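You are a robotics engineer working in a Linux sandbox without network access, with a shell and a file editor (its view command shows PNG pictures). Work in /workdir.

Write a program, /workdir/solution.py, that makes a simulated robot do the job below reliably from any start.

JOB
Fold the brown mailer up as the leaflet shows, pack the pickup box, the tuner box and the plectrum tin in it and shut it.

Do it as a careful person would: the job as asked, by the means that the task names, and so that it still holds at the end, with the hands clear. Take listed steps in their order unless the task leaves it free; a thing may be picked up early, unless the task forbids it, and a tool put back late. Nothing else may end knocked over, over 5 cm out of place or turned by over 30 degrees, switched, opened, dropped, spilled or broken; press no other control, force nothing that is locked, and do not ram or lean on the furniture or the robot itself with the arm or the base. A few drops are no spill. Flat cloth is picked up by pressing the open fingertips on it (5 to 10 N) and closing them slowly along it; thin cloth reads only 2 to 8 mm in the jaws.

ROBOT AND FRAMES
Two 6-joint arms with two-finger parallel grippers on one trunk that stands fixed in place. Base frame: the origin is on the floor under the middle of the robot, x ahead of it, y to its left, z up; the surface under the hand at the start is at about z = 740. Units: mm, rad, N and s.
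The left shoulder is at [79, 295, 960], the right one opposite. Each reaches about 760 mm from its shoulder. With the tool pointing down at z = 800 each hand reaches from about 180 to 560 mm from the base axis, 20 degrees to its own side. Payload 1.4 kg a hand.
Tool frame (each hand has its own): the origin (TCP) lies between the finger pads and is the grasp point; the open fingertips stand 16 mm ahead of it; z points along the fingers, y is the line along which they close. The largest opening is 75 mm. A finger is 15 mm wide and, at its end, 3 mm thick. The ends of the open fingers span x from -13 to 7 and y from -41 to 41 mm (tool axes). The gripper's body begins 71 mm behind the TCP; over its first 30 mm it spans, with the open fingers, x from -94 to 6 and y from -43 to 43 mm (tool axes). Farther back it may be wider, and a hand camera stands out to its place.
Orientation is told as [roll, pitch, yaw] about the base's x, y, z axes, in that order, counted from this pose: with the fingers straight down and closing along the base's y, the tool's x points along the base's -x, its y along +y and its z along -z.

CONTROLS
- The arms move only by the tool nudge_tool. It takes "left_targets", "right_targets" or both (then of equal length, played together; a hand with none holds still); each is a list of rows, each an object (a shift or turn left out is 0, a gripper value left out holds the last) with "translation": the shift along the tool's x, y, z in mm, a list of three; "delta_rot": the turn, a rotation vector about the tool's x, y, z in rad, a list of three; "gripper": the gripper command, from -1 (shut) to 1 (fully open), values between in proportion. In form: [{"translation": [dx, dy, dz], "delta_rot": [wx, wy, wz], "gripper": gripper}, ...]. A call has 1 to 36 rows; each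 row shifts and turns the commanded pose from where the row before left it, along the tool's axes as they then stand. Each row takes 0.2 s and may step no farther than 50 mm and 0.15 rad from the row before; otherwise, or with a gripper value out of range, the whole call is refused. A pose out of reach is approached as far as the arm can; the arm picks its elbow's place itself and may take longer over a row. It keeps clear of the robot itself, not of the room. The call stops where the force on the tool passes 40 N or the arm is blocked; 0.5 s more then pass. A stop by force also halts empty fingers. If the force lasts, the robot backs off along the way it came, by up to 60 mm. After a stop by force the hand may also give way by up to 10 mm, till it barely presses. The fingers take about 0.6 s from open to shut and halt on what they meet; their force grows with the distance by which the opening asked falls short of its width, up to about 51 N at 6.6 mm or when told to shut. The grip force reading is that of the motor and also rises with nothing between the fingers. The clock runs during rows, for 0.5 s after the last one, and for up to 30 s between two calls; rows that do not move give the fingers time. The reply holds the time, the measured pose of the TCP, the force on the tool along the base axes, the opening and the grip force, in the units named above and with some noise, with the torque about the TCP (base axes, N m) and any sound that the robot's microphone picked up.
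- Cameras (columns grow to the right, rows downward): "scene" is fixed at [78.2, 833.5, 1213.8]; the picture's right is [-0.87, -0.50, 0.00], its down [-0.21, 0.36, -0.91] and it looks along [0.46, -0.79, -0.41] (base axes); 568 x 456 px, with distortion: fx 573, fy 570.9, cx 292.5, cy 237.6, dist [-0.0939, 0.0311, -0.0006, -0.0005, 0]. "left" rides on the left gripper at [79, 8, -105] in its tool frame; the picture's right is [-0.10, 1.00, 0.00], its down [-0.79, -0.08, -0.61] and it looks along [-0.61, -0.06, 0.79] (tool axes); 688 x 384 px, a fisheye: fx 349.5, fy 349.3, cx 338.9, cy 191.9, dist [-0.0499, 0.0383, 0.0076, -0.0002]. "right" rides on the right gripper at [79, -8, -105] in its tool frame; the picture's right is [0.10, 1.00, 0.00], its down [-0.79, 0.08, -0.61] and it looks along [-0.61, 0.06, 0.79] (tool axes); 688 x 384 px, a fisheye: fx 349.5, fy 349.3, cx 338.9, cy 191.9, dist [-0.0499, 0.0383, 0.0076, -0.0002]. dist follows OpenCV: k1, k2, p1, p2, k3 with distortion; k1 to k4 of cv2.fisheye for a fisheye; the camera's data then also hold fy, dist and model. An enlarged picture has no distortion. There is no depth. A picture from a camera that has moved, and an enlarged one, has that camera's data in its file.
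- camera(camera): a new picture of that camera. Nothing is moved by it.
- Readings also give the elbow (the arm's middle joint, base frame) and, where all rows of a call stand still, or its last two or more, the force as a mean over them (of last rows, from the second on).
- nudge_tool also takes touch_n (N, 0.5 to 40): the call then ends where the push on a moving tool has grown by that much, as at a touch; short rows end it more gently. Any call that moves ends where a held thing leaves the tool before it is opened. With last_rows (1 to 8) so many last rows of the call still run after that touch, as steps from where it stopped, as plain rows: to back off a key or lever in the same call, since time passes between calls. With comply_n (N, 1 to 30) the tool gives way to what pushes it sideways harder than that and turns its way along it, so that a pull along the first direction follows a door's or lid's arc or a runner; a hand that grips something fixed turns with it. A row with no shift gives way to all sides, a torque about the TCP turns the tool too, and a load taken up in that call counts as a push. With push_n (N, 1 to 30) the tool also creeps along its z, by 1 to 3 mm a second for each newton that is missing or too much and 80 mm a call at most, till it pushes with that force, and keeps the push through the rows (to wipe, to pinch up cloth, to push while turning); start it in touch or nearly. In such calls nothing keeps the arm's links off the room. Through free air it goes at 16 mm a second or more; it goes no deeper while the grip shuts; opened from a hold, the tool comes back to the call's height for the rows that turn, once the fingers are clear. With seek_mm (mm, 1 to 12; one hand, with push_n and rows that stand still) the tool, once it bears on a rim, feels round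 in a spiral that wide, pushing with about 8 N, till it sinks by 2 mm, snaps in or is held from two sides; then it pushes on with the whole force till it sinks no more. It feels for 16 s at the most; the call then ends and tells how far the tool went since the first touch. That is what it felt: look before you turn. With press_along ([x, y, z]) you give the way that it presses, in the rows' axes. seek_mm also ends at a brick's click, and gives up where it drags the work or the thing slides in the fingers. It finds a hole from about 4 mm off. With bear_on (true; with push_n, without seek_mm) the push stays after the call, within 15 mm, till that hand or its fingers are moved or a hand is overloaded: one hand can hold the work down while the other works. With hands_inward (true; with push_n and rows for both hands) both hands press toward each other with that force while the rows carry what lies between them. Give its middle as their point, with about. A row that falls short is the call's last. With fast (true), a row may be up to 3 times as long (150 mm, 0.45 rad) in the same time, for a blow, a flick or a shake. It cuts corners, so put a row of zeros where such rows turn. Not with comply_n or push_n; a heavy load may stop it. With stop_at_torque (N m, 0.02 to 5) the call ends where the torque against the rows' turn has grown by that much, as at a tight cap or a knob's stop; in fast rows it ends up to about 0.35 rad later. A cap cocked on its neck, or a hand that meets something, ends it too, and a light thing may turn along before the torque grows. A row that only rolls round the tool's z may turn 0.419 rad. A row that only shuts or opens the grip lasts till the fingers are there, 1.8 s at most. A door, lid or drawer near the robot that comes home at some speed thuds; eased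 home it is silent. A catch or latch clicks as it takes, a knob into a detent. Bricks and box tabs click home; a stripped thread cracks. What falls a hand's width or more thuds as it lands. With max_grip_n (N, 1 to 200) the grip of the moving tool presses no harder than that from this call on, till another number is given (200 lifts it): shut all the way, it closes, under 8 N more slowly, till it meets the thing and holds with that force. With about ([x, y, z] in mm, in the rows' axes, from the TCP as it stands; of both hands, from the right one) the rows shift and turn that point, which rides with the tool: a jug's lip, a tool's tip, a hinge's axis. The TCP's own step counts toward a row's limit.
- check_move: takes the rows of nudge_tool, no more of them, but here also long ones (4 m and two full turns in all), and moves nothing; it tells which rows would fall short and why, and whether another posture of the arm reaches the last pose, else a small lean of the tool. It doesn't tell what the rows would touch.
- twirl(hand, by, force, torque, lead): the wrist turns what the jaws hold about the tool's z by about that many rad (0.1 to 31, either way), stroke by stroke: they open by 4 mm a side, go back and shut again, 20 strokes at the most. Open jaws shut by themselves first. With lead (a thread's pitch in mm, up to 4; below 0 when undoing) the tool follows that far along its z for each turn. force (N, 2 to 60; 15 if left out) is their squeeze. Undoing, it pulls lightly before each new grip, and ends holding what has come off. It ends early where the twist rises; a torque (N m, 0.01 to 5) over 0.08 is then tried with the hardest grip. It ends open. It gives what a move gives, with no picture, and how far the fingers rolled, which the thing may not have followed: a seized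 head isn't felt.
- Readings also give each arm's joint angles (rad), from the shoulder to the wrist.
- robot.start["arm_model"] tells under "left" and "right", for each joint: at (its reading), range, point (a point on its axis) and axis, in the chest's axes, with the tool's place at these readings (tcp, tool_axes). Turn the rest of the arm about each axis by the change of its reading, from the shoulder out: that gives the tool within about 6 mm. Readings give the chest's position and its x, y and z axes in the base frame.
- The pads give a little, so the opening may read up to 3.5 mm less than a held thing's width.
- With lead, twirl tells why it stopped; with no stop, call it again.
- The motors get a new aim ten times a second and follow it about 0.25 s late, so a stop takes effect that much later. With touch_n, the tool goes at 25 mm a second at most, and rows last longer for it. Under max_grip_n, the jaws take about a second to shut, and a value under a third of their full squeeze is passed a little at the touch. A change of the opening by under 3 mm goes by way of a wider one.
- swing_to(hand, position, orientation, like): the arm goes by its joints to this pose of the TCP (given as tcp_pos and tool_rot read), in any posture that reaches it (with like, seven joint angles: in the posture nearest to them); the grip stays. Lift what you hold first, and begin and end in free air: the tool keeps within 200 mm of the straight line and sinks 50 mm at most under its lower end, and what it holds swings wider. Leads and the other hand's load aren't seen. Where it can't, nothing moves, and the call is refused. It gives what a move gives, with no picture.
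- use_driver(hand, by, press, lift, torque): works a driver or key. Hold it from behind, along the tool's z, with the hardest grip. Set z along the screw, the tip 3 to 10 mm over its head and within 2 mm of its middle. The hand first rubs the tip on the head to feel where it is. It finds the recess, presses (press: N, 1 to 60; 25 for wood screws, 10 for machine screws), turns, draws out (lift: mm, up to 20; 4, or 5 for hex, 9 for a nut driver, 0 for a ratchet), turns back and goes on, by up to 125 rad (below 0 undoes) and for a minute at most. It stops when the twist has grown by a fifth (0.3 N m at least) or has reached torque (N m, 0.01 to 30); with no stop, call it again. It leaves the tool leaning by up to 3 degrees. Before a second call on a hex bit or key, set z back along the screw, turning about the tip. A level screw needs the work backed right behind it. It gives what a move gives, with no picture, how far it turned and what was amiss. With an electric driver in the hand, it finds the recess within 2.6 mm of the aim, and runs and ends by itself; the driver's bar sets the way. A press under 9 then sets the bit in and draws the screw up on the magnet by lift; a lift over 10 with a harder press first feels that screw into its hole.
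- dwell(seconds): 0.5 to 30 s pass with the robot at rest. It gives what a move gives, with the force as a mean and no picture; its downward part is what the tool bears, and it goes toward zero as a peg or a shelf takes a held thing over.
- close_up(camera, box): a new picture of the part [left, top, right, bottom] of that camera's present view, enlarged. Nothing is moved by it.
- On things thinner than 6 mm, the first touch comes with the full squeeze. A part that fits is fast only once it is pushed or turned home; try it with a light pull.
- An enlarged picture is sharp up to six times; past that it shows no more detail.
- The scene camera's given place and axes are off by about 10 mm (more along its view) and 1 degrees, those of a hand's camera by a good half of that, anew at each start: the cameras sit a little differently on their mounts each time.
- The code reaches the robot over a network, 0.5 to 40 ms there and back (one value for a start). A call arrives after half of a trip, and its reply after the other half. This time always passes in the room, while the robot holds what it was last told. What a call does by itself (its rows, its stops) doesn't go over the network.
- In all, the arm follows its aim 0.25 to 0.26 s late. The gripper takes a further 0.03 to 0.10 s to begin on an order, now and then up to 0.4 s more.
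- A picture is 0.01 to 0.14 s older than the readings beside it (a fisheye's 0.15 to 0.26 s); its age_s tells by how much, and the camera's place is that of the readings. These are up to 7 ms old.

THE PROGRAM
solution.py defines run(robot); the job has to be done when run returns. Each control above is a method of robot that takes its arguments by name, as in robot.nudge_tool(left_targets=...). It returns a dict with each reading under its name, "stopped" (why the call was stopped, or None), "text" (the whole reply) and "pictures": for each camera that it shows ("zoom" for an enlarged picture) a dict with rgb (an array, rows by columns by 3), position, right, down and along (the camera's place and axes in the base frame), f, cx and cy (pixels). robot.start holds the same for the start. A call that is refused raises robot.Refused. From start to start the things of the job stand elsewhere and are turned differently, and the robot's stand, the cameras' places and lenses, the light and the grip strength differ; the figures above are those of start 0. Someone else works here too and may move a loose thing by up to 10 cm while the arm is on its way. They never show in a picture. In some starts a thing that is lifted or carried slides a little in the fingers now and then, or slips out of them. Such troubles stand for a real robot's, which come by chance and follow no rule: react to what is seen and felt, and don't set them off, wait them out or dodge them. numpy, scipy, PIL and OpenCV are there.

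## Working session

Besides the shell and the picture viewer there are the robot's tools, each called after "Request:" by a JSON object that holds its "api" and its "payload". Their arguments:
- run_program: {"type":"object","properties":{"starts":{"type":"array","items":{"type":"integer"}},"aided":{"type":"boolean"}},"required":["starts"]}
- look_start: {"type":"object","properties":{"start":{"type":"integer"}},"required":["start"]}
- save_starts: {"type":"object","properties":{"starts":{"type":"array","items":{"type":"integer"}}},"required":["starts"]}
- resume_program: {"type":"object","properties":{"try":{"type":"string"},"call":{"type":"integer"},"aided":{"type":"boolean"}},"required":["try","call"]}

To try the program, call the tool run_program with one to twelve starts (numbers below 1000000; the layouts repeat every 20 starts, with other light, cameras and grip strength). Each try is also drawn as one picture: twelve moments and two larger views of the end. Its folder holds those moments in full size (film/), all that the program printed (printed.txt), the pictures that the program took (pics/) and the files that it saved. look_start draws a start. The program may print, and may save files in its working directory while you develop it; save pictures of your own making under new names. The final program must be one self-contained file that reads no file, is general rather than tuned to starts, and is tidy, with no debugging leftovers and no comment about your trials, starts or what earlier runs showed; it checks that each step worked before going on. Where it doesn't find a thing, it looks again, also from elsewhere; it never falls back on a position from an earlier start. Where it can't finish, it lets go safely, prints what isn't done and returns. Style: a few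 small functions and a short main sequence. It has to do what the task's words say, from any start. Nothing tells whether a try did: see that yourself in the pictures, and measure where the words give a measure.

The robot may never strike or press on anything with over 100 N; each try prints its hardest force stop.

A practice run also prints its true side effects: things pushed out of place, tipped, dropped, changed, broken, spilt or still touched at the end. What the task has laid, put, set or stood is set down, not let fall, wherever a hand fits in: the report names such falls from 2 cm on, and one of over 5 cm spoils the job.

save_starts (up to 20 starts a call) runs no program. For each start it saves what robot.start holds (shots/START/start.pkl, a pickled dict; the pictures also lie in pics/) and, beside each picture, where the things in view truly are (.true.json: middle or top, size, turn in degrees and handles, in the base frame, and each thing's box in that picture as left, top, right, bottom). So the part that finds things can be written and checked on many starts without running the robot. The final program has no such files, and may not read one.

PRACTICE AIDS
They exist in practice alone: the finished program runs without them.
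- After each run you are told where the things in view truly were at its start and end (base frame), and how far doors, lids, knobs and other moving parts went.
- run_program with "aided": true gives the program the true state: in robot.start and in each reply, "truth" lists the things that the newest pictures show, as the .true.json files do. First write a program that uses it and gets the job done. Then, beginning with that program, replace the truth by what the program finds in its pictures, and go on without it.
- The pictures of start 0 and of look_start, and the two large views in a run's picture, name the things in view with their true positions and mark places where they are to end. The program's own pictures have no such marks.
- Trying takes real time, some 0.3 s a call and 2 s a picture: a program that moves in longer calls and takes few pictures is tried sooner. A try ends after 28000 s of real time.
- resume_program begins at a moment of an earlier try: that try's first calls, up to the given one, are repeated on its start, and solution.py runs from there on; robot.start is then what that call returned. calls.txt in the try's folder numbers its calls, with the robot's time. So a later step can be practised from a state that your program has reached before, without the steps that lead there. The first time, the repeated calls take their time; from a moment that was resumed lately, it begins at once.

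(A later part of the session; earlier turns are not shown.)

```bash
cd /workdir; cat dev/devlib.py; cat dev/br.sh dev/mk.sh dev/e27.py dev/e28.py dev/ed.py; cat dev/looks.py
```

```text
# ---------------------------------------------------------------- DEV
import pickle, builtins, os
from PIL import Image
np.set_printoptions(precision=1,suppress=True,linewidth=200)
_LOG=open('log.txt','w')
def note(*a): builtins.print(*[f'{x:.1f}' if isinstance(x,float) else x for x in a],file=_LOG,flush=True)
QUIET=[0]; TR={}; S={}; FAR=[]
def far(*a): FAR.append(a)
def short(k): return ''.join(w[0] for w in k.split())
def tr(r):
    T={t['name'].replace('brown mailer ',''):t for t in r.get('truth',[])}; TR.update(T)
    out=[]
    for k,t in T.items():
        if 'now' in t and abs(t['now']-S.get(('ang',k),0))>1.5: S['ang',k]=t['now']; out.append(f"{short(k)}={t['now']:.0f}")
        if k in('brown mailer','pickup box','tuner box','plectrum tin'):
            s=f"{short(k)}@{t['centre'][0]:.0f},{t['centre'][1]:.0f},{t['centre'][2]:.0f},{t['yaw']+90:.0f},{t['tilt']}"
            if s!=S.get(('pos',k)): S['pos',k]=s; out.append(s)
    return ' '.join(out)
class Spy:
    def __init__(s,robot): s._r=robot; s.start=robot.start; s.Refused=robot.Refused; s.n=0
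    def __getattr__(s,k):
        def f(**kw):
            r=s.last=getattr(s._r,k)(**kw); s.n+=1
            if r.get('stopped') and 'left the tool' in r['stopped']: note(f'   [{s.n}] left the tool')
            return r
        return f
_move=Rig.move
def move(s,paths,tag='',**k):
    err=None
    try: ok=_move(s,paths,**k)
    except Failed as e: ok=False; err=e
    r=s.reply; f=lambda a:','.join(f'{x:.0f}' for x in a); B=S.get('box',np.eye(4))
    t=tr(r); snd=[l for l in r['text'].split('\n') if 'sound' in l or 'heard' in l]
    if tag or (t and not QUIET[0]) or not ok or snd:
        note(f'[{s.robot.n}]{tag}',*[f"{NAME[h][0]}:{f(apply(inverse(B)@s[h].pose,TIP))} e{f(B[:3,:3].T@(s[h].pose-s[h].goal)[:3,3])} F{f(B[:3,:3].T@s[h].force)} w{s[h].width:.0f}" for h in (NAME if S.get('both') else paths)],*snd,t)
    if FAR: note('   FAR',len(FAR),*max(FAR,key=lambda a:a[2])); FAR.clear()
    if not ok: note('   STOP',r['stopped'],[l for l in r['text'].split('\n') if not l.startswith(('left_','right_','chest','time_s')) and 'joints allow' not in l])
    if err: raise err
    return ok
Rig.move=move
def begin(robot,run=None,call=None):
    rig=S['rig']=Rig(Spy(robot)); S['hist']={}
    if run:
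        H=pickle.load(open(f'/workdir/runs/{run}/hist.pkl','rb')); n=max(k for k in H if k<=call); h=H[n]
        for sd,a in rig.arms.items(): v=h['arms'][sd]; a.errors,a.aim,a.opening,a.sent,a.push=v if len(v)>3 else (*v,v[1],np.zeros(3)); a.sent=np.r_[a.sent[:6],a.opening]
        S.update(h['S']); TR.update(h['TR']); rig.robot.n=call; S['hist']={k:v for k,v in H.items() if k<=n}; note('resumed',n)
    else:
        S['scene']=robot.start['pictures']['scene']; tr(robot.start)
        S['box']=calibrate(rig); t=TR.get('brown mailer')
        if t: S['W']=S['box']@inverse(on_table(*t['centre'][:2],t['yaw']+90))
        rig.go(LEFT,75,tag='calibrated')
    S['strict']=1
    return rig
def truebox():
    S.setdefault('W',S['box']@inverse(on_table(350,23,2)))
    t=TR['brown mailer']; S['box']=S['W']@on_table(*t['centre'][:2],t['yaw']+90); return S['box']
def shot(rig,name,X=(0,0,50),half=170):
    if S.get('fake'): return
    v=View(S['scene']); X=apply(S['box'],X); c=v.pixels(X); h=half*v.picture['f']/apply(inverse(v.pose),X)[2]; H,W=v.light.shape
    r=rig.robot.close_up(camera='scene',box=[int(x) for x in(max(0,c[0]-h*1.25),max(0,c[1]-h),min(W,c[0]+h*1.25),min(H,c[1]+h))])
    im=r['pictures']['zoom']['rgb']; im=np.clip((im/255.)**.8*255*1.15,0,255).astype('u1')
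    Image.fromarray(im).save(f's{rig.robot.n:03d}_{name}.png'); t=tr(r)
    if t: note(f'[{rig.robot.n}]pic {name}',t)
    return View(r['pictures']['zoom'])
def hand(rig,side,name):
    if S.get('fake'): return
    v=rig.look(side); Image.fromarray(v.picture['rgb']).save(f's{rig.robot.n:03d}_{name}.png'); t=tr(rig.robot.last)
    if t: note(f'[{rig.robot.n}]pic {name}',t)
    return v
def now(name):
    t=TR.get(name); return t['now'] if t else np.nan
def peek(rig,side):
    if not S.get('fake'): rig.look(side); tr(rig.robot.last)
def tipshot(rig,side,name,c=None,half=22):
    if S.get('fake'): return
    if c is None:
        v=rig.look(side); c=v.pixels(apply(rig[side].pose,S['tip']))
    r=rig.robot.close_up(camera=NAME[side],box=[int(x) for x in(c[0]-half*1.8,c[1]-half,c[0]+half*1.8,c[1]+half)]); tr(r)
    Image.fromarray(r['pictures']['zoom']['rgb']).save(f's{rig.robot.n:03d}_{name}.png'); return c
def canreach(rig,side,T):
    """ask the controller about a straight move from the present aim"""
    a=rig[side]; q,miss=a.joints_for(T)
    if miss>2: return f'ik{miss:.0f}'
    step=inverse(a.chain(a.sent[:6])[0])@a.chain(q)[0]
    t=rig.robot.check_move(**{NAME[side]+'_targets':[{'translation':step[:3,3].tolist(),'delta_rot':rotvec(step[:3,:3]).tolist()}]})['text']
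    import re
    m=re.search(r'row \d+: ([^\n;.]*)',t)
    return m.group(1)[-28:] if m else 'ok'

def guarded(f):
    def run(robot):
        try: f(robot)
        except Failed as e: note('FAILED',str(e)[:80]); shot(S.pop('rig'),'failed',(0,0,70),190)
    return run

def ang(rig,side,t):
    r=rig.reply; n=NAME[side]; a=[now(f'{n} {k}') for k in('outer wall','wall top','inner wall')]
    tab=88+68*cos(a[0])+7*cos(a[0]+a[1])+69*cos(sum(a)),1.5+68*sin(a[0])+7*sin(a[0]+a[1])+69*sin(sum(a))
    note('  ',t,vec(*a),'tab %.1f %.1f'%tab,'N',r[n+'_grasp_force'],'w',rig[side].width,'walls',now('front wall'),now('back wall'))

def pack_view(v):
    return dict(picture=v.picture,pose=v.pose,side=v.arm.side if v.arm else 0)

LONG={'front':'front wall','back':'back wall','lid':'lid','flap':'tuck flap',**{f'{n} {a}':f'{n} {b}' for n in('left','right') for a,b in(('front ear','front ear'),('back ear','back ear'),('outer','outer wall'),('top','wall top'),('inner','inner wall'),('wing','lid wing'))}}
def truthing(name):
    tr(S['rig'].robot.last); t=TR.get(name)
    return '' if not t else 'true '+str(flat_place(S['W']@on_table(*t['centre'][:2],t['yaw'])))+f" z{t['centre'][2]} t{t['tilt']}"
_look=Rig.look
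def look(s,side):
    v=_look(s,side); v.n=s.robot.n; v.t=tr(s.robot.last); v.seen=[t['name'].replace('brown mailer ','') for t in s.robot.last.get('truth',[])]
    if v.t: note(f'[{v.n}]pic',v.t)
    return v
Rig.look=look
LOOKS=[]
def true_mailer(): return truebox(),{k:now(v) for k,v in LONG.items()}
def record(rig,views,box,angles,out):
    LOOKS.append(dict(job=S.get('job'),prior=(box,dict(angles)),out=out,true=true_mailer() if TR else None,TR=dict(TR),W=S.get('W'),hands={h:(a.pose,a.width) for h,a in rig.arms.items()},card={h:a.card for h,a in rig.arms.items()},
        views=[dict(n=v.n,side=v.arm.side,pose=v.pose,seen=v.seen,picture={**v.picture,'rgb':cv2.imencode('.png',v.picture['rgb'])[1]}) for v in views]))
    with open('looks.pkl','ab') as f: pickle.dump(LOOKS.pop(),f)
_sight=globals().get('sight_mailer')
def sight_mailer(rig,views,box,angles):
    out=true_mailer() if S.get('aid') else _sight(rig,views,box,angles)
    record(rig,views,box,angles,out); S['box']=out[0]
    note(f'[{rig.robot.n}]look',flat_place(out[0]),*[f'{short(k)}={v:.0f}' for k,v in out[1].items() if abs(v)>2]); return out
def mark(rig,bench):
    S['marks']={**S.get('marks',{}),rig.robot.n:S['job']}; note('   mark',rig.robot.n)
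    pickle.dump(dict(bench=bench.__dict__|{'room':bench.room.room},card={h:a.card for h,a in rig.arms.items()},arms={h:(a.errors,a.aim,a.opening,a.sent,a.push) for h,a in rig.arms.items()},S={k:v for k,v in S.items() if k not in('hist','rig')},TR=dict(TR)),open(f'mark{rig.robot.n}.pkl','wb'))
def restore(robot,run,call):
    rig=S['rig']=Rig(Spy(robot)); S['hist']={}; M=pickle.load(open(f'/workdir/runs/{run}/mark{call}.pkl','rb')); S.update(M['S']); TR.update(M['TR']); rig.robot.n=call
    for h,a in rig.arms.items(): a.errors,a.aim,a.opening,a.sent,a.push=M['arms'][h]; a.card=M['card'][h]
    b=Bench.__new__(Bench); b.__dict__.update(M['bench']); b.room=Room.__new__(Room); b.room.room=M['bench']['room']
    return rig,b
def job(robot,aid=1,run=None,call=None,until=None,tries=2):
    if run: rig,bench=restore(robot,run,call); skip=S['job']
    else:
        rig=begin(robot); S['strict']=0; bench=Bench(rig,S['box']); skip=None; note('lane',bench.lane)
        for n,T in bench.things.items(): note('   thing',n,flat_place(T),truthing(n))
    S['aid']=aid; S['tries']=tries; S['strict']=0
    try:
        for st in steps(rig,bench):
            if st[0]==until: S['job']=until; mark(rig,bench); break
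            if skip and st[0]!=skip: continue
            skip=None; attempt(rig,bench,*st)
        note('DONE',rig.reply['time_s'])
    except Failed as e: note('FAILED',str(e)[:80],rig.reply['time_s'])
    shot(rig,'end',(0,0,70),190)
#!/bin/bash
# br.sh run : brief of all starts
cd /workdir; for d in $(ls -dv runs/$1_start*); do echo "${d#runs/}: $(grep -E '^==|TROUBLE|FAILED|DONE' $d/log.txt | sed -E 's/^== (the )?//; s/ 0 [0-9.]+$//; s/ ([1-3]) [0-9.]+$/ #\1/' | cut -c1-${W:-110} | paste -sd'|')"; done
#!/bin/bash
cd /workdir; cat src/[a-y]_*.py dev/devlib.py dev/$1.py > solution.py; python3 -m py_compile solution.py
def run(robot): job(robot,1)
def run(robot): job(robot,1,'074_start10',206,tries=2)
def sub(p,a,b,n=1):
    p='/workdir/'+p; s=open(p).read(); assert a in s,(p,a); open(p,'w').write(s.replace(a,b) if n==0 else s.replace(a,b,n))
def cut(p,a,b,new=''):
    p='/workdir/'+p; s=open(p).read(); i=s.index(a); j=s.index(b,i+1) if b else len(s); open(p,'w').write(s[:i]+new+s[j:])
import sys; sys.path.insert(0,'/workdir/dev')
from pics import *
class Stub: pass
def looks(d):
    f=open(d+'/looks.pkl','rb')
    while 1:
        try: L=pickle.load(f)
        except EOFError: return
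        L['name']=d.split('/')[-1].replace('_start','/')+f":{L['views'][0]['n']}"; yield L
def build(L):
    rig=Stub(); rig.arms={}
    for h,(T,w) in L['hands'].items(): a=rig.arms[h]=Stub(); a.pose,a.width,a.side,a.card=T,w,h,L['card'][h]
    V=[]
    for p in L['views']:
        v=View({**p['picture'],'rgb':cv2.imdecode(p['picture']['rgb'],1)}); v.pose=p['pose']; v.arm=a=rig.arms[p['side']]; v.hand,v.opening=a.pose,a.width; v.seen=p['seen']; V.append(v)
    return rig,V
def bright(im): return np.clip((im/255.)**.75*255*1.1,0,255).astype('u1')
def wire(v,box,ang,im,col=(0,255,0)):
    for n,M in folded(ang).items():
        o=np.array([(u,w,1.5) for u,w in PANELS[n][3]]); o=np.vstack([np.linspace(a,b,6) for a,b in zip(o,np.roll(o,-1,0))])
        cv2.polylines(im,[np.int32(v.pixels(apply(box@M,o))*8)],True,col,1,cv2.LINE_AA,3)
    return im
def sheet(ims,cols,f=1,out='/tmp/g.png'):
    ims=[cv2.resize(i,None,fx=f,fy=f,interpolation=cv2.INTER_AREA) for i in ims]; ims+=[ims[0]*0]*(-len(ims)%cols)
    Image.fromarray(np.vstack([np.hstack(ims[k:k+cols]) for k in range(0,len(ims),cols)])).save(out)
```

```bash
cd /workdir; for s in 3 9; do echo "=== $s"; awk '/== the right side 0/,/== the right side 1/' runs/081_start$s/log.txt | cut -c1-170; done
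```

```text
=== 3
== the right side 0 524.1
   mark 203
[205]grip l:-51,35,48 e-0,-5,4 F-1,1,0 w3 bm@380,24,742,0,0 fw=90
[206]hold l:-57,39,43 e-5,-1,-1 F-2,-1,20 w3 
[208]look [373.8  25.   -0.2] f=90 b=68 lfe=94 lbe=86 rfe=97 rbe=85 rw=35
[209]around r:72,-70,115 e0,-0,3 F1,-0,1 w75 
[210]flat r:47,-71,113 e-0,-1,-0 F1,-0,-0 w2 rlw=1 l=1 bw=90
[212]off r:64,-144,186 e-1,1,-2 F-0,1,-2 w40 bm@380,25,742,0,0 rlw=11 bw=80
[214]look [373.8  26.   -0.2] f=90 b=80 lfe=94 lbe=85 rfe=97 rbe=85 rw=11
[217]in r:-25,-221,12 e3,-0,4 F2,-11,2 w25 
[218]pried r:-30,-165,98 e-1,8,6 F1,0,-1 w24 riw=15 rwt=2
[219]let r:-28,-227,17 e0,-0,2 F0,-1,1 w24 
[220] r:-28,-183,59 e0,-3,-2 F3,0,-2 w24 riw=24 rwt=9 row=14
[221]pinch r:-27,-191,52 e-1,-3,-2 F-1,-1,-0 w2 
[222]carried r:-27,-127,107 e-1,-6,-1 F-2,-2,0 w2 row=58
[223]released r:-28,-125,151 e-2,-3,-3 F1,0,-2 w30 riw=16 rwt=4
[224]under r:-24,-186,26 e3,-1,0 F-0,0,1 w0 row=22
[225]s60 r:-25,-122,51 e1,-1,-1 F1,-1,-2 w0 row=59
[226]s90 r:-28,-92,61 e-2,-0,-1 F1,-3,2 w0 row=90 rbe=91
[227]half r:22,-73,62 e-3,-1,-1 F1,0,2 w74 bm@380,25,741,0,0 rwt=20 riw=80
[228]rolled r:24,-83,35 e-2,-2,1 F-1,0,1 w19 riw=125 rwt=41 rfe=91
[229]low r:25,-88,32 e-3,-3,8 F-3,-2,4 w9 bm@381,25,741,0,0 riw=122 rwt=57
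   low [ 90.4  56.6 122. ] tab 80.5 4.3 N 10.2 w 9.4 walls 89.8 78.7
   [230] left the tool
[231]body r:24,-88,22 e-4,-3,-2 F-3,-3,15 w9 bm@380,24,741,0,0 riw=119 rwt=60
   body [ 90.4  60.3 119.3] tab 81.4 3.9 N 8.9 w 9.3 walls 89.8 78.8
[232]push r:24,-88,21 e-4,-3,-3 F-8,-4,27 w9 bm@381,24,741,0,0 riw=117 rwt=62
   body [ 90.3  62.3 117.4] tab 81.4 3.7 N 8.1 w 9.3 walls 89.8 79.2
[233]push r:24,-89,17 e-4,-4,-7 F-8,-5,31 w9 bm@381,25,741,0,0 riw=114 rwt=66 rfe=90
   body [ 90.3  65.6 114.2] tab 81.4 3.4 N 8.9 w 9.3 walls 89.7 79.7
[234] r:30,-86,25 e2,-1,0 F-9,-5,20 w12 bm@382,25,741,1,0 riw=110 rwt=68
   open [ 90.4  67.5 109.7] tab 78.2 3.2 N 3.4 w 11.9 walls 89.8 80.0
[235]off r:12,-86,99 e-3,-1,-26 F-0,0,-0 w30 bm@382,25,742,1,0 riw=69 rwt=37 rbe=86 row=52
   off [51.5 37.3 68.7] tab 66.7 88.1 N 0.1 w 30.1 walls 89.9 80.0
[236] r:-44,-192,129 e1,3,-1 F-2,-1,-1 w30 bm@382,26,742,1,0
[237] l:-52,37,48 e-0,-4,3 F0,-0,1 w3 bm@380,25,742,0,0
[238] l:-59,45,41 e-5,4,-3 F-0,-1,0 w36 bm@380,25,741,-1,0 fw=82
[242]look [373.8  26.   -1.2] f=82 b=79 lfe=94 lbe=85 rfe=91 rbe=86 ro=52 rt=37 ri=69 rw=11
== the right side 1 624.2
=== 9
== the right side 0 516.5
   mark 196
[198]grip l:-46,39,47 e5,-1,3 F-1,-0,1 w2 bm@393,78,742,0,0 fw=88 bw=66
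[199]hold l:-52,42,42 e-0,2,-2 F0,-1,18 w2 
[201]look [389.6  77.7   0.3] f=89 b=66 lfe=95 lbe=87 rfe=94 rbe=80 rw=33
[202]around r:79,-71,115 e3,-1,4 F-5,-1,0 w74 
[203]flat r:50,-74,112 e2,-2,-2 F1,-0,0 w3 rlw=-2 l=1 bw=90
   FAR 6 right [437.2  -3.4 864.7] 5.3 [0.4 0.7 1.8 0.4 0.9 2. ]
[205]off r:64,-146,185 e-0,-1,-3 F1,1,-2 w40 bm@393,79,742,0,0 rlw=8 bw=80
   FAR 1 right [450.1  -3.3 864.5] 4.3 [0.4 0.7 1.6 0.5 0.8 2. ]
[207]look [389.6  78.7   0.3] f=88 b=80 lfe=95 lbe=87 rfe=94 rbe=80 rw=8
[210]in r:-27,-218,10 e1,2,2 F-0,-5,1 w24 
[211]pried r:-28,-165,98 e0,9,6 F-4,-1,0 w24 riw=5 rwt=11
[212]let r:-27,-227,18 e1,-0,4 F1,0,-0 w24 
[213] r:-29,-183,59 e-1,-3,-2 F0,-0,-2 w24 riw=11 rwt=22 row=12
[214]pinch r:-27,-191,53 e-1,-3,-0 F-0,-1,-0 w2 bm@393,79,741,0,0
[215]carried r:-28,-127,110 e-2,-5,1 F-3,-3,-2 w2 bm@393,79,742,0,0 row=56
[216]released r:-26,-124,153 e0,-2,-1 F-4,-3,-1 w30 riw=7 rwt=14
[217]under r:-24,-186,29 e2,-2,3 F4,-1,-1 w0 row=22
[218]s60 r:-23,-120,55 e3,1,4 F2,-0,-3 w0 bm@393,80,742,0,0 row=60
[219]s90 r:-26,-89,67 e0,2,6 F-0,-3,-0 w0 row=90 rbe=90 bw=78
[220]half r:23,-71,67 e-2,1,4 F-1,-1,2 w75 bm@393,80,741,0,0 rwt=54 riw=35
[221]rolled r:29,-81,41 e3,0,7 F-0,-1,1 w18 riw=99 rwt=67 rfe=91
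[222]low r:30,-85,39 e2,-0,15 F-5,-2,7 w10 riw=112 rfe=90
   low [ 90.   66.5 111.9] tab 79.7 3.3 N 12.2 w 9.5 walls 88.5 77.9
   [223] left the tool
[224]body r:20,-89,21 e-8,-5,-3 F-1,-3,10 w10 bm@392,75,742,-1,1 riw=120 rwt=59
   body [ 90.4  59.1 119.8] tab 80.7 4.1 N 3.5 w 9.9 walls 89.3 78.4
[225]push r:22,-89,20 e-6,-4,-4 F-8,-6,27 w10 bm@392,76,741,0,0 riw=116 rwt=63
   body [ 90.3  62.8 116.4] tab 80.8 3.7 N 4.5 w 10.0 walls 88.3 79.0
[226]push r:22,-90,15 e-6,-5,-9 F-12,-7,31 w10 bm@393,76,741,0,0 riw=113 rwt=66 bw=80
   body [ 90.4  66.5 113. ] tab 81.0 3.2 N 3.9 w 10.0 walls 88.1 79.6
[227] r:27,-86,23 e-1,-1,-1 F-8,-6,18 w12 bm@393,77,741,0,0 riw=110 rfe=92
   open [ 90.4  67.1 109.6] tab 77.6 3.3 N 3.4 w 12.4 walls 88.0 80.0
[228]off r:11,-89,90 e-4,-4,-35 F0,-1,0 w30 bm@393,77,742,0,0 riw=70 rwt=37 rbe=80 row=54
   off [53.6 37.1 69.9] tab 63.2 86.2 N 0.1 w 29.9 walls 88.1 80.0
[231] l:-67,45,39 e-5,5,-5 F1,-1,0 w36 bm@393,77,741,0,0 lfe=93 fw=81 row=51
[235]look [389.6  76.7   0.3] f=81 b=79 lfe=92 lbe=87 rfe=90 rbe=80 ro=51 rt=37 ri=69 rw=8
== the right side 1 618.0
```

```bash
cd /workdir; for s in 17; do echo "=== $s"; awk '/== the back wall 0/,/== the left side 0/' runs/081_start$s/log.txt | cut -c1-170; done
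```

```text
=== 17
== the back wall 0 95.9
   mark 66
[68]hold l:155,49,1 e-7,0,-4 F0,-0,21 w20 bm@281,31,742,-7,0
[71]in r:172,-125,12 e-3,1,4 F1,-8,4 w24 
[72]pried r:172,-114,47 e-3,3,4 F0,-6,2 w24 rlw=37
[73]let r:173,-134,16 e-2,-1,1 F-0,-1,1 w24 rlw=14
[74] r:173,-101,28 e-2,-4,-7 F1,1,-2 w24 rlw=35
[75]pinch r:174,-104,27 e-3,-0,-1 F-2,0,0 w2 rlw=45
[76] l:163,46,9 e1,-2,3 F-0,1,-0 w20 bm@282,31,742,-7,0
[80]look [276.8  30.3  -7.6] rw=45
[81]dragged r:212,-88,30 e-0,-1,1 F-4,-1,1 w2 bm@309,20,743,0,1 rlw=44
[83]look [303.7  19.   -0.6] rw=43
[85]hold l:-75,40,4 e-2,2,1 F1,0,17 w20 bm@309,20,742,0,1
[86]front r:156,-103,90 e-1,-1,0 F-2,-0,0 w2 bm@307,20,755,0,16 fw=16 low=3 bw=2
[88] l:-72,38,12 e0,1,-2 F1,1,-0 w20 bm@306,20,757,-1,14
[90] r:172,-103,30 e-1,-1,1 F-4,-0,2 w2 bm@308,20,743,0,1 bw=-0 low=1
[92]hold l:-29,30,3 e-4,2,-0 F2,-2,18 w20 bm@308,20,741,0,0 bw=2 l=-2
[93]back r:69,-103,125 e2,-1,-0 F1,1,-2 w2 bm@307,20,741,-1,0 rlw=46 bw=65 l=5
[95]eased r:122,-104,102 e-2,-2,-1 F-2,-1,-1 w2 bm@306,20,741,-1,0 bw=41 l=1
[96] l:-24,26,7 e1,-1,3 F-2,-0,0 w20 bm@307,20,742,-1,0
[97] l:-25,27,13 e0,-1,-1 F0,-1,-1 w20 bm@306,20,742,-1,0
[99] l:-21,170,169 e-0,-0,-1 F-1,-0,-1 w75 bm@307,21,742,-1,0
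[100]look [301.7  20.   -1.6] f=14 b=40 rw=45
[101]dragged r:205,-94,103 e-5,1,0 F-4,-0,1 w2 bm@382,26,743,0,1 rlw=43
[103]look [376.8  24.3  -0.6] f=14 b=40 rw=43
[104] r:108,-143,131 e-2,0,-2 F1,1,-1 w56 bm@376,30,741,-1,0 rlw=25 bw=32
[105] l:-83,170,169 e4,1,-1 F0,2,0 w75 r:-83,-170,168 e0,1,-2 F0,-1,-1 w75 fw=14
[107]look [370.8  28.3  -1.6] f=14 b=32 rw=25
[109]hold l:-38,-4,1 e0,0,0 F0,1,16 w0 
   STOP None ["left hand out of reach, approached as far as the arm can: row 6 (row 6: the arm would meet the robot's body; short by 12.0 mm and 0.035 rad)"]
[110]under r:151,-113,50 e0,-3,4 F-2,0,-1 w0 
[111]back r:1,-66,42 e-6,-0,13 F4,-2,11 w0 bm@376,32,741,0,0 rbe=-18 rlw=26 l=-12 bw=143 lbe=-18
[113]off r:74,-194,101 e-5,-4,-0 F4,1,-1 w0 bw=131 l=4 lbe=-8
[115] l:-38,-1,2 e-7,2,-12 F2,-1,6 w0 bw=129 l=5
[116] l:-58,32,46 e-25,32,-58 F-0,0,-1 w0 bm@367,45,741,-1,0 bw=85 l=1 rbe=-8
[119]look [362.   43.4  -1.6] f=14 b=85 lbe=-8 rbe=-8 rw=26
== the front wall 0 246.6
   mark 119
[121]gripped l:62,68,113 e-1,-0,-1 F-0,0,0 w2 bm@365,45,742,-1,0 bw=83
[123]look [360.   43.4  -1.6] f=14 b=83 lbe=-8 rbe=-8 rw=26
[124]dragged l:84,50,116 e-3,3,1 F-0,-0,-0 w2 bm@388,26,743,1,2
[125] r:-54,-194,171 e3,2,1 F0,-0,0 w75 bm@388,26,743,0,2
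[126]look [382.8  24.2  -0.6] f=14 b=82 lbe=-8 rbe=-8 rw=26
[127] l:66,161,162 e-1,1,3 F-2,-1,-0 w44 bm@388,26,741,1,0
[130]look [382.8  24.2   0.4] f=14 b=82 lbe=-8 rbe=-8 rw=26
[131] l:25,4,17 e-4,-2,2 F-4,2,1 w0 bm@388,26,742,1,1 bw=72
[132]hold l:16,7,1 e-13,1,-3 F2,-1,21 w0 bm@388,26,741,1,0 bw=70
[134]a45 r:-73,-22,49 e-2,5,1 F-5,1,-2 w45 fw=47
[135]front r:-7,-64,41 e-7,3,1 F-6,1,5 w24 rfe=-5 fw=137 lfe=-5
[137]off r:-63,-68,113 e-0,-1,-2 F-0,-0,-2 w30 fw=82 rfe=-1 lfe=-1
[143]look [382.8  24.2   0.4] f=82 b=70 lbe=-8 rbe=-8 rw=26
== the left ears 0 317.4
   mark 143
[145]hold r:-1,-35,2 e-1,-3,-1 F0,1,20 w56 
[147]look [382.8  24.2   0.4] f=82 b=70 lbe=-8 rbe=-8 rw=26
[149]ear l:-57,62,38 e-12,1,-3 F2,1,0 w0 lfe=153 fw=57
[151]off l:-39,169,68 e-1,2,-2 F-1,-0,-1 w0 fw=66 lfe=92
[153]ear l:53,62,43 e8,1,3 F-1,1,-0 w0 lbe=143 bw=58 l=-2
[155]off l:36,170,68 e-2,2,-2 F-1,-1,-1 w0 bm@388,25,741,1,0 bw=63 lbe=86
[157] r:2,-31,7 e2,0,3 F-1,0,1 w56 bm@388,26,741,1,0
[162]look [382.8  24.2   0.4] f=66 b=63 lfe=92 lbe=86 rbe=-8 rw=26
== the right ears 0 405.6
   mark 162
[164]hold l:-5,34,2 e-5,3,-1 F0,-0,19 w56 
[166]look [382.8  24.2   0.4] f=66 b=63 lfe=92 lbe=86 rbe=-8 rw=26
[168]ear r:-58,-58,39 e-13,3,-2 F1,-1,-1 w0 rfe=159 fw=58
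[170]off r:-42,-167,67 e-3,1,-3 F-0,1,-2 w0 fw=66 rfe=96
[171] r:85,-117,33 e1,1,4 F-0,0,2 w0 rbe=-6 bw=64
[172]ear r:50,-65,40 e5,-3,-0 F-2,-3,-0 w0 rbe=139 rlw=60 bw=54
[174]off r:36,-167,66 e-2,1,-5 F0,0,-0 w0 bw=69 rbe=83 rlw=34
[181]look [382.8  24.2   0.4] f=66 b=69 lfe=92 lbe=86 rfe=96 rbe=83 rw=34
== the right side 0 494.2
   mark 181
[183]grip l:-52,38,48 e-1,-1,4 F-1,-1,2 w2 bm@388,24,742,1,0 fw=90 bw=71
[184]hold l:-58,42,42 e-7,2,-2 F-2,-1,22 w2 
[186]look [382.7  22.2   0.4] f=90 b=71 lfe=92 lbe=86 rfe=96 rbe=83 rw=34
[187]around r:67,-73,116 e-0,-3,3 F1,-0,0 w75 
[188]flat r:48,-73,111 e1,-3,-3 F1,-1,0 w3 rlw=1 l=1 bw=90
[190]off r:62,-146,186 e-2,-0,-2 F-2,0,-1 w40 bm@388,25,742,1,0 rlw=11 bw=85
[192]look [382.8  23.2   0.4] f=90 b=85 lfe=92 lbe=86 rfe=96 rbe=83 rw=11
[195]in r:-26,-219,12 e2,1,3 F-0,-7,4 w25 
[196]pried r:-27,-166,95 e1,7,4 F0,0,-0 w24 riw=6 rwt=10
[197]let r:-27,-229,18 e1,-2,3 F1,-0,1 w24 
[198] r:-28,-184,57 e-0,-4,-4 F0,-1,-3 w24 riw=13 rwt=20 row=12
[199]pinch r:-27,-192,51 e-1,-5,-2 F-1,-0,0 w2 
[200]carried r:-27,-129,107 e-1,-7,-2 F-3,-3,-0 w2 rwt=22 row=54
[201]released r:-26,-127,149 e0,-5,-4 F-3,-2,-1 w30 riw=9
[202]under r:-25,-189,26 e1,-4,-0 F-0,-1,1 w0 rwt=13 row=20
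[203]s60 r:-25,-124,50 e1,-2,-2 F3,-1,-3 w0 row=56
[204]s90 r:-29,-91,62 e-3,0,1 F0,-2,0 w0 row=90 rbe=90 bw=83
[205]half r:23,-74,63 e-2,-2,-1 F0,-0,4 w73 bm@388,25,741,1,0 rwt=71 riw=24
[206]rolled r:27,-81,38 e1,1,5 F-2,2,2 w20 riw=76 rwt=88 rfe=93
[207]low r:29,-82,38 e1,2,13 F-7,-4,10 w15 bm@389,26,741,1,0 riw=92 rwt=77 rfe=94
   low [90.5 76.7 92.4] tab 68.1 3.2 N 45.5 w 15.4 walls 89.9 83.1
[208]body r:28,-86,29 e-0,-1,5 F2,-0,8 w9 riw=106 rwt=75 rfe=90
   body [ 90.   74.6 105.8] tab 81.7 2.4 N 5.0 w 9.3 walls 90.0 83.1
   [209] left the tool
[210]push r:30,-85,19 e1,-0,-6 F-9,-5,27 w10 bm@392,26,741,2,0 riw=88 rwt=92
   body [90.4 92.  88.4] tab 81.5 0.2 N 4.7 w 10.1 walls 90.7 83.9
   open [90.4 91.9 87.4] tab 80.2 0.2 N 2.0 w 13.6 walls 90.7 84.0
[212]off r:15,-88,97 e-0,-3,-28 F-0,-0,-0 w30 bm@392,26,742,2,0
   off [89.6 91.7 87.7] tab 80.3 0.4 N 0.0 w 30.5 walls 90.8 84.0
[215] l:-58,45,34 e-4,4,-10 F-1,-0,2 w36 bm@392,26,741,2,0 lfe=87
[216] l:-61,86,96 e-5,4,-18 F-1,-1,-1 w36 bm@391,28,741,2,0 lfe=86
[219]look [385.8  26.2   1.4] f=91 b=84 lfe=86 lbe=86 rfe=90 rbe=89 ro=90 rt=92 ri=88 rw=11
== the left side 0 590.5
```

```bash
cd /workdir; for d in $(ls -dv runs/081_start* runs/080* runs/079*); do echo "=== $d"; grep -E '^== the (right|left) side|^   (low|off) \[|\]back r:.*bw=1|\]back l:.*bw=1' $d/log.txt | cut -c1-150; done
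```

```text
=== runs/079_start10
== the right side 0 542.2
   low [ 90.5  55.1 124. ] tab 81.1 4.5 N 32.1 w 8.5 walls 90.1 82.2
   off [89.6 88.  91.4] tab 80.3 0.8 N 0.2 w 30.0 walls 90.9 83.6
== the left side 0 642.0
   low [ 90.4  51.7 124.3] tab 77.7 4.9 N 13.0 w 10.7 walls 90.3 83.6
   off [89.6 91.3 88.1] tab 80.3 0.4 N 0.8 w 30.1 walls 91.1 83.8
=== runs/080_start10
== the right side 0 542.2
   low [ 90.4  54.9 122.5] tab 79.1 4.5 N 9.5 w 10.1 walls 89.5 82.3
   off [89.6 81.5 97.8] tab 80.2 1.6 N 0.2 w 29.7 walls 88.7 82.2
== the left side 0 642.4
   low [ 90.4  68.8 107.5] tab 77.0 3.1 N 12.3 w 10.9 walls 90.3 85.7
   off [89.6 83.2 96.2] tab 80.3 1.4 N 0.0 w 29.6 walls 90.3 85.7
=== runs/081_start1
[141]back r:3,-62,41 e-4,3,12 F4,-2,12 w0 bm@368,-20,741,0,0 rbe=-17 rlw=25 l=-10 bw=143 lbe=-17
== the right side 0 530.7
   low [ 90.4  56.9 121.2] tab 79.8 4.3 N 6.1 w 10.0 walls 89.2 83.7
   off [89.6 91.3 88.1] tab 80.3 0.4 N 0.1 w 30.2 walls 88.3 83.8
== the left side 0 628.0
   low [ 90.4  53.3 123.6] tab 78.6 4.7 N 12.0 w 10.2 walls 89.5 88.6
   off [89.6 91.8 87.6] tab 80.3 0.3 N 0.1 w 30.2 walls 90.0 88.7
=== runs/081_start3
[144]back r:22,-66,32 e14,0,3 F6,1,6 w0 bm@379,27,741,0,0 rbe=-4 bw=137 l=-6 lbe=-4
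== the right side 0 524.1
   low [ 90.4  56.6 122. ] tab 80.5 4.3 N 10.2 w 9.4 walls 89.8 78.7
   off [51.5 37.3 68.7] tab 66.7 88.1 N 0.1 w 30.1 walls 89.9 80.0
== the right side 1 624.2
   low [47.7 41.3 79.3] tab 66.3 72.8 N 0.4 w 9.5 walls 90.2 68.6
   off [42.  41.1 78.4] tab 73.9 75.8 N 0.2 w 30.4 walls 89.7 58.1
=== runs/081_start5
[126]back l:1,72,42 e-6,6,13 F3,6,13 w0 bm@379,-40,741,1,0 lbe=-19 llw=26 bw=144 l=-14
== the right side 0 559.0
   low [ 90.4  53.3 123.4] tab 78.4 4.7 N 10.9 w 10.3 walls 89.5 84.5
   off [89.6 92.6 86.8] tab 80.3 0.2 N 0.1 w 30.2 walls 90.5 84.5
== the left side 0 655.8
   low [90.4 77.  92.2] tab 68.2 3.2 N 45.0 w 15.5 walls 90.5 83.9
   off [89.6 91.7 87.7] tab 80.3 0.4 N 0.2 w 30.4 walls 90.6 84.2
=== runs/081_start7
[109]back l:22,65,32 e14,-1,4 F7,1,5 w0 bm@389,5,741,-1,0 lbe=-6 bw=138 l=-5 llw=26 rbe=-6
== the right side 0 493.9
   low [ 90.5  55.6 123.6] tab 81.2 4.4 N 33.0 w 8.6 walls 89.2 79.8
   off [89.7 79.6 99.7] tab 80.3 1.8 N 0.2 w 29.6 walls 90.2 81.8
== the left side 0 594.4
   low [ 90.5  55.4 123.6] tab 81.0 4.4 N 32.3 w 8.4 walls 90.7 81.6
   off [89.6 86.9 92.5] tab 80.3 0.9 N 0.0 w 29.6 walls 91.1 82.9
=== runs/081_start9
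[126]back r:22,-66,33 e14,-0,4 F6,-0,7 w0 rbe=-4 bw=137 l=-6 rlw=26
== the right side 0 516.5
   low [ 90.   66.5 111.9] tab 79.7 3.3 N 12.2 w 9.5 walls 88.5 77.9
   off [53.6 37.1 69.9] tab 63.2 86.2 N 0.1 w 29.9 walls 88.1 80.0
== the right side 1 618.0
   low [41.7 46.3 72.4] tab 74.0 76.9 N 18.0 w 13.3 walls 90.3 74.1
=== runs/081_start11
=== runs/081_start12
[111]back r:26,-65,31 e17,1,2 F6,1,5 w0 bm@380,-15,741,1,0 rbe=-7 l=-4 bw=139 lbe=-7
== the right side 0 483.7
   low [ 90.4  55.1 122.1] tab 78.9 4.5 N 7.4 w 10.6 walls 89.2 78.5
   off [51.6 39.  68.8] tab 65.6 86.1 N 0.0 w 29.9 walls 90.8 80.4
== the right side 1 583.3
   low [46.4 44.2 71.7] tab 69.1 78.7 N 0.2 w 8.8 walls 90.0 69.3
=== runs/081_start13
=== runs/081_start14
[103]back l:24,66,32 e16,0,3 F8,-0,7 w0 lbe=-7 l=-2 bw=138
== the right side 0 467.4
   low [ 90.4  54.8 122.8] tab 79.4 4.5 N 12.0 w 9.6 walls 88.5 79.8
   off [51.5 40.  69.3] tab 65.0 84.4 N 0.0 w 29.8 walls 87.8 80.7
== the right side 1 566.5
   low [49.8 44.8 73.5] tab 63.8 74.6 N 0.0 w 9.1 walls 89.4 73.6
=== runs/081_start17
[111]back r:1,-66,42 e-6,-0,13 F4,-2,11 w0 bm@376,32,741,0,0 rbe=-18 rlw=26 l=-12 bw=143 lbe=-18
== the right side 0 494.2
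   low [90.5 76.7 92.4] tab 68.1 3.2 N 45.5 w 15.4 walls 89.9 83.1
   off [89.6 91.7 87.7] tab 80.3 0.4 N 0.0 w 30.5 walls 90.8 84.0
== the left side 0 590.5
   low [90.3 82.1 84.5] tab 65.1 3.2 N 43.2 w 17.2 walls 91.0 88.9
   off [89.6 92.9 86.5] tab 80.3 0.2 N 0.1 w 29.5 walls 91.0 88.9
```

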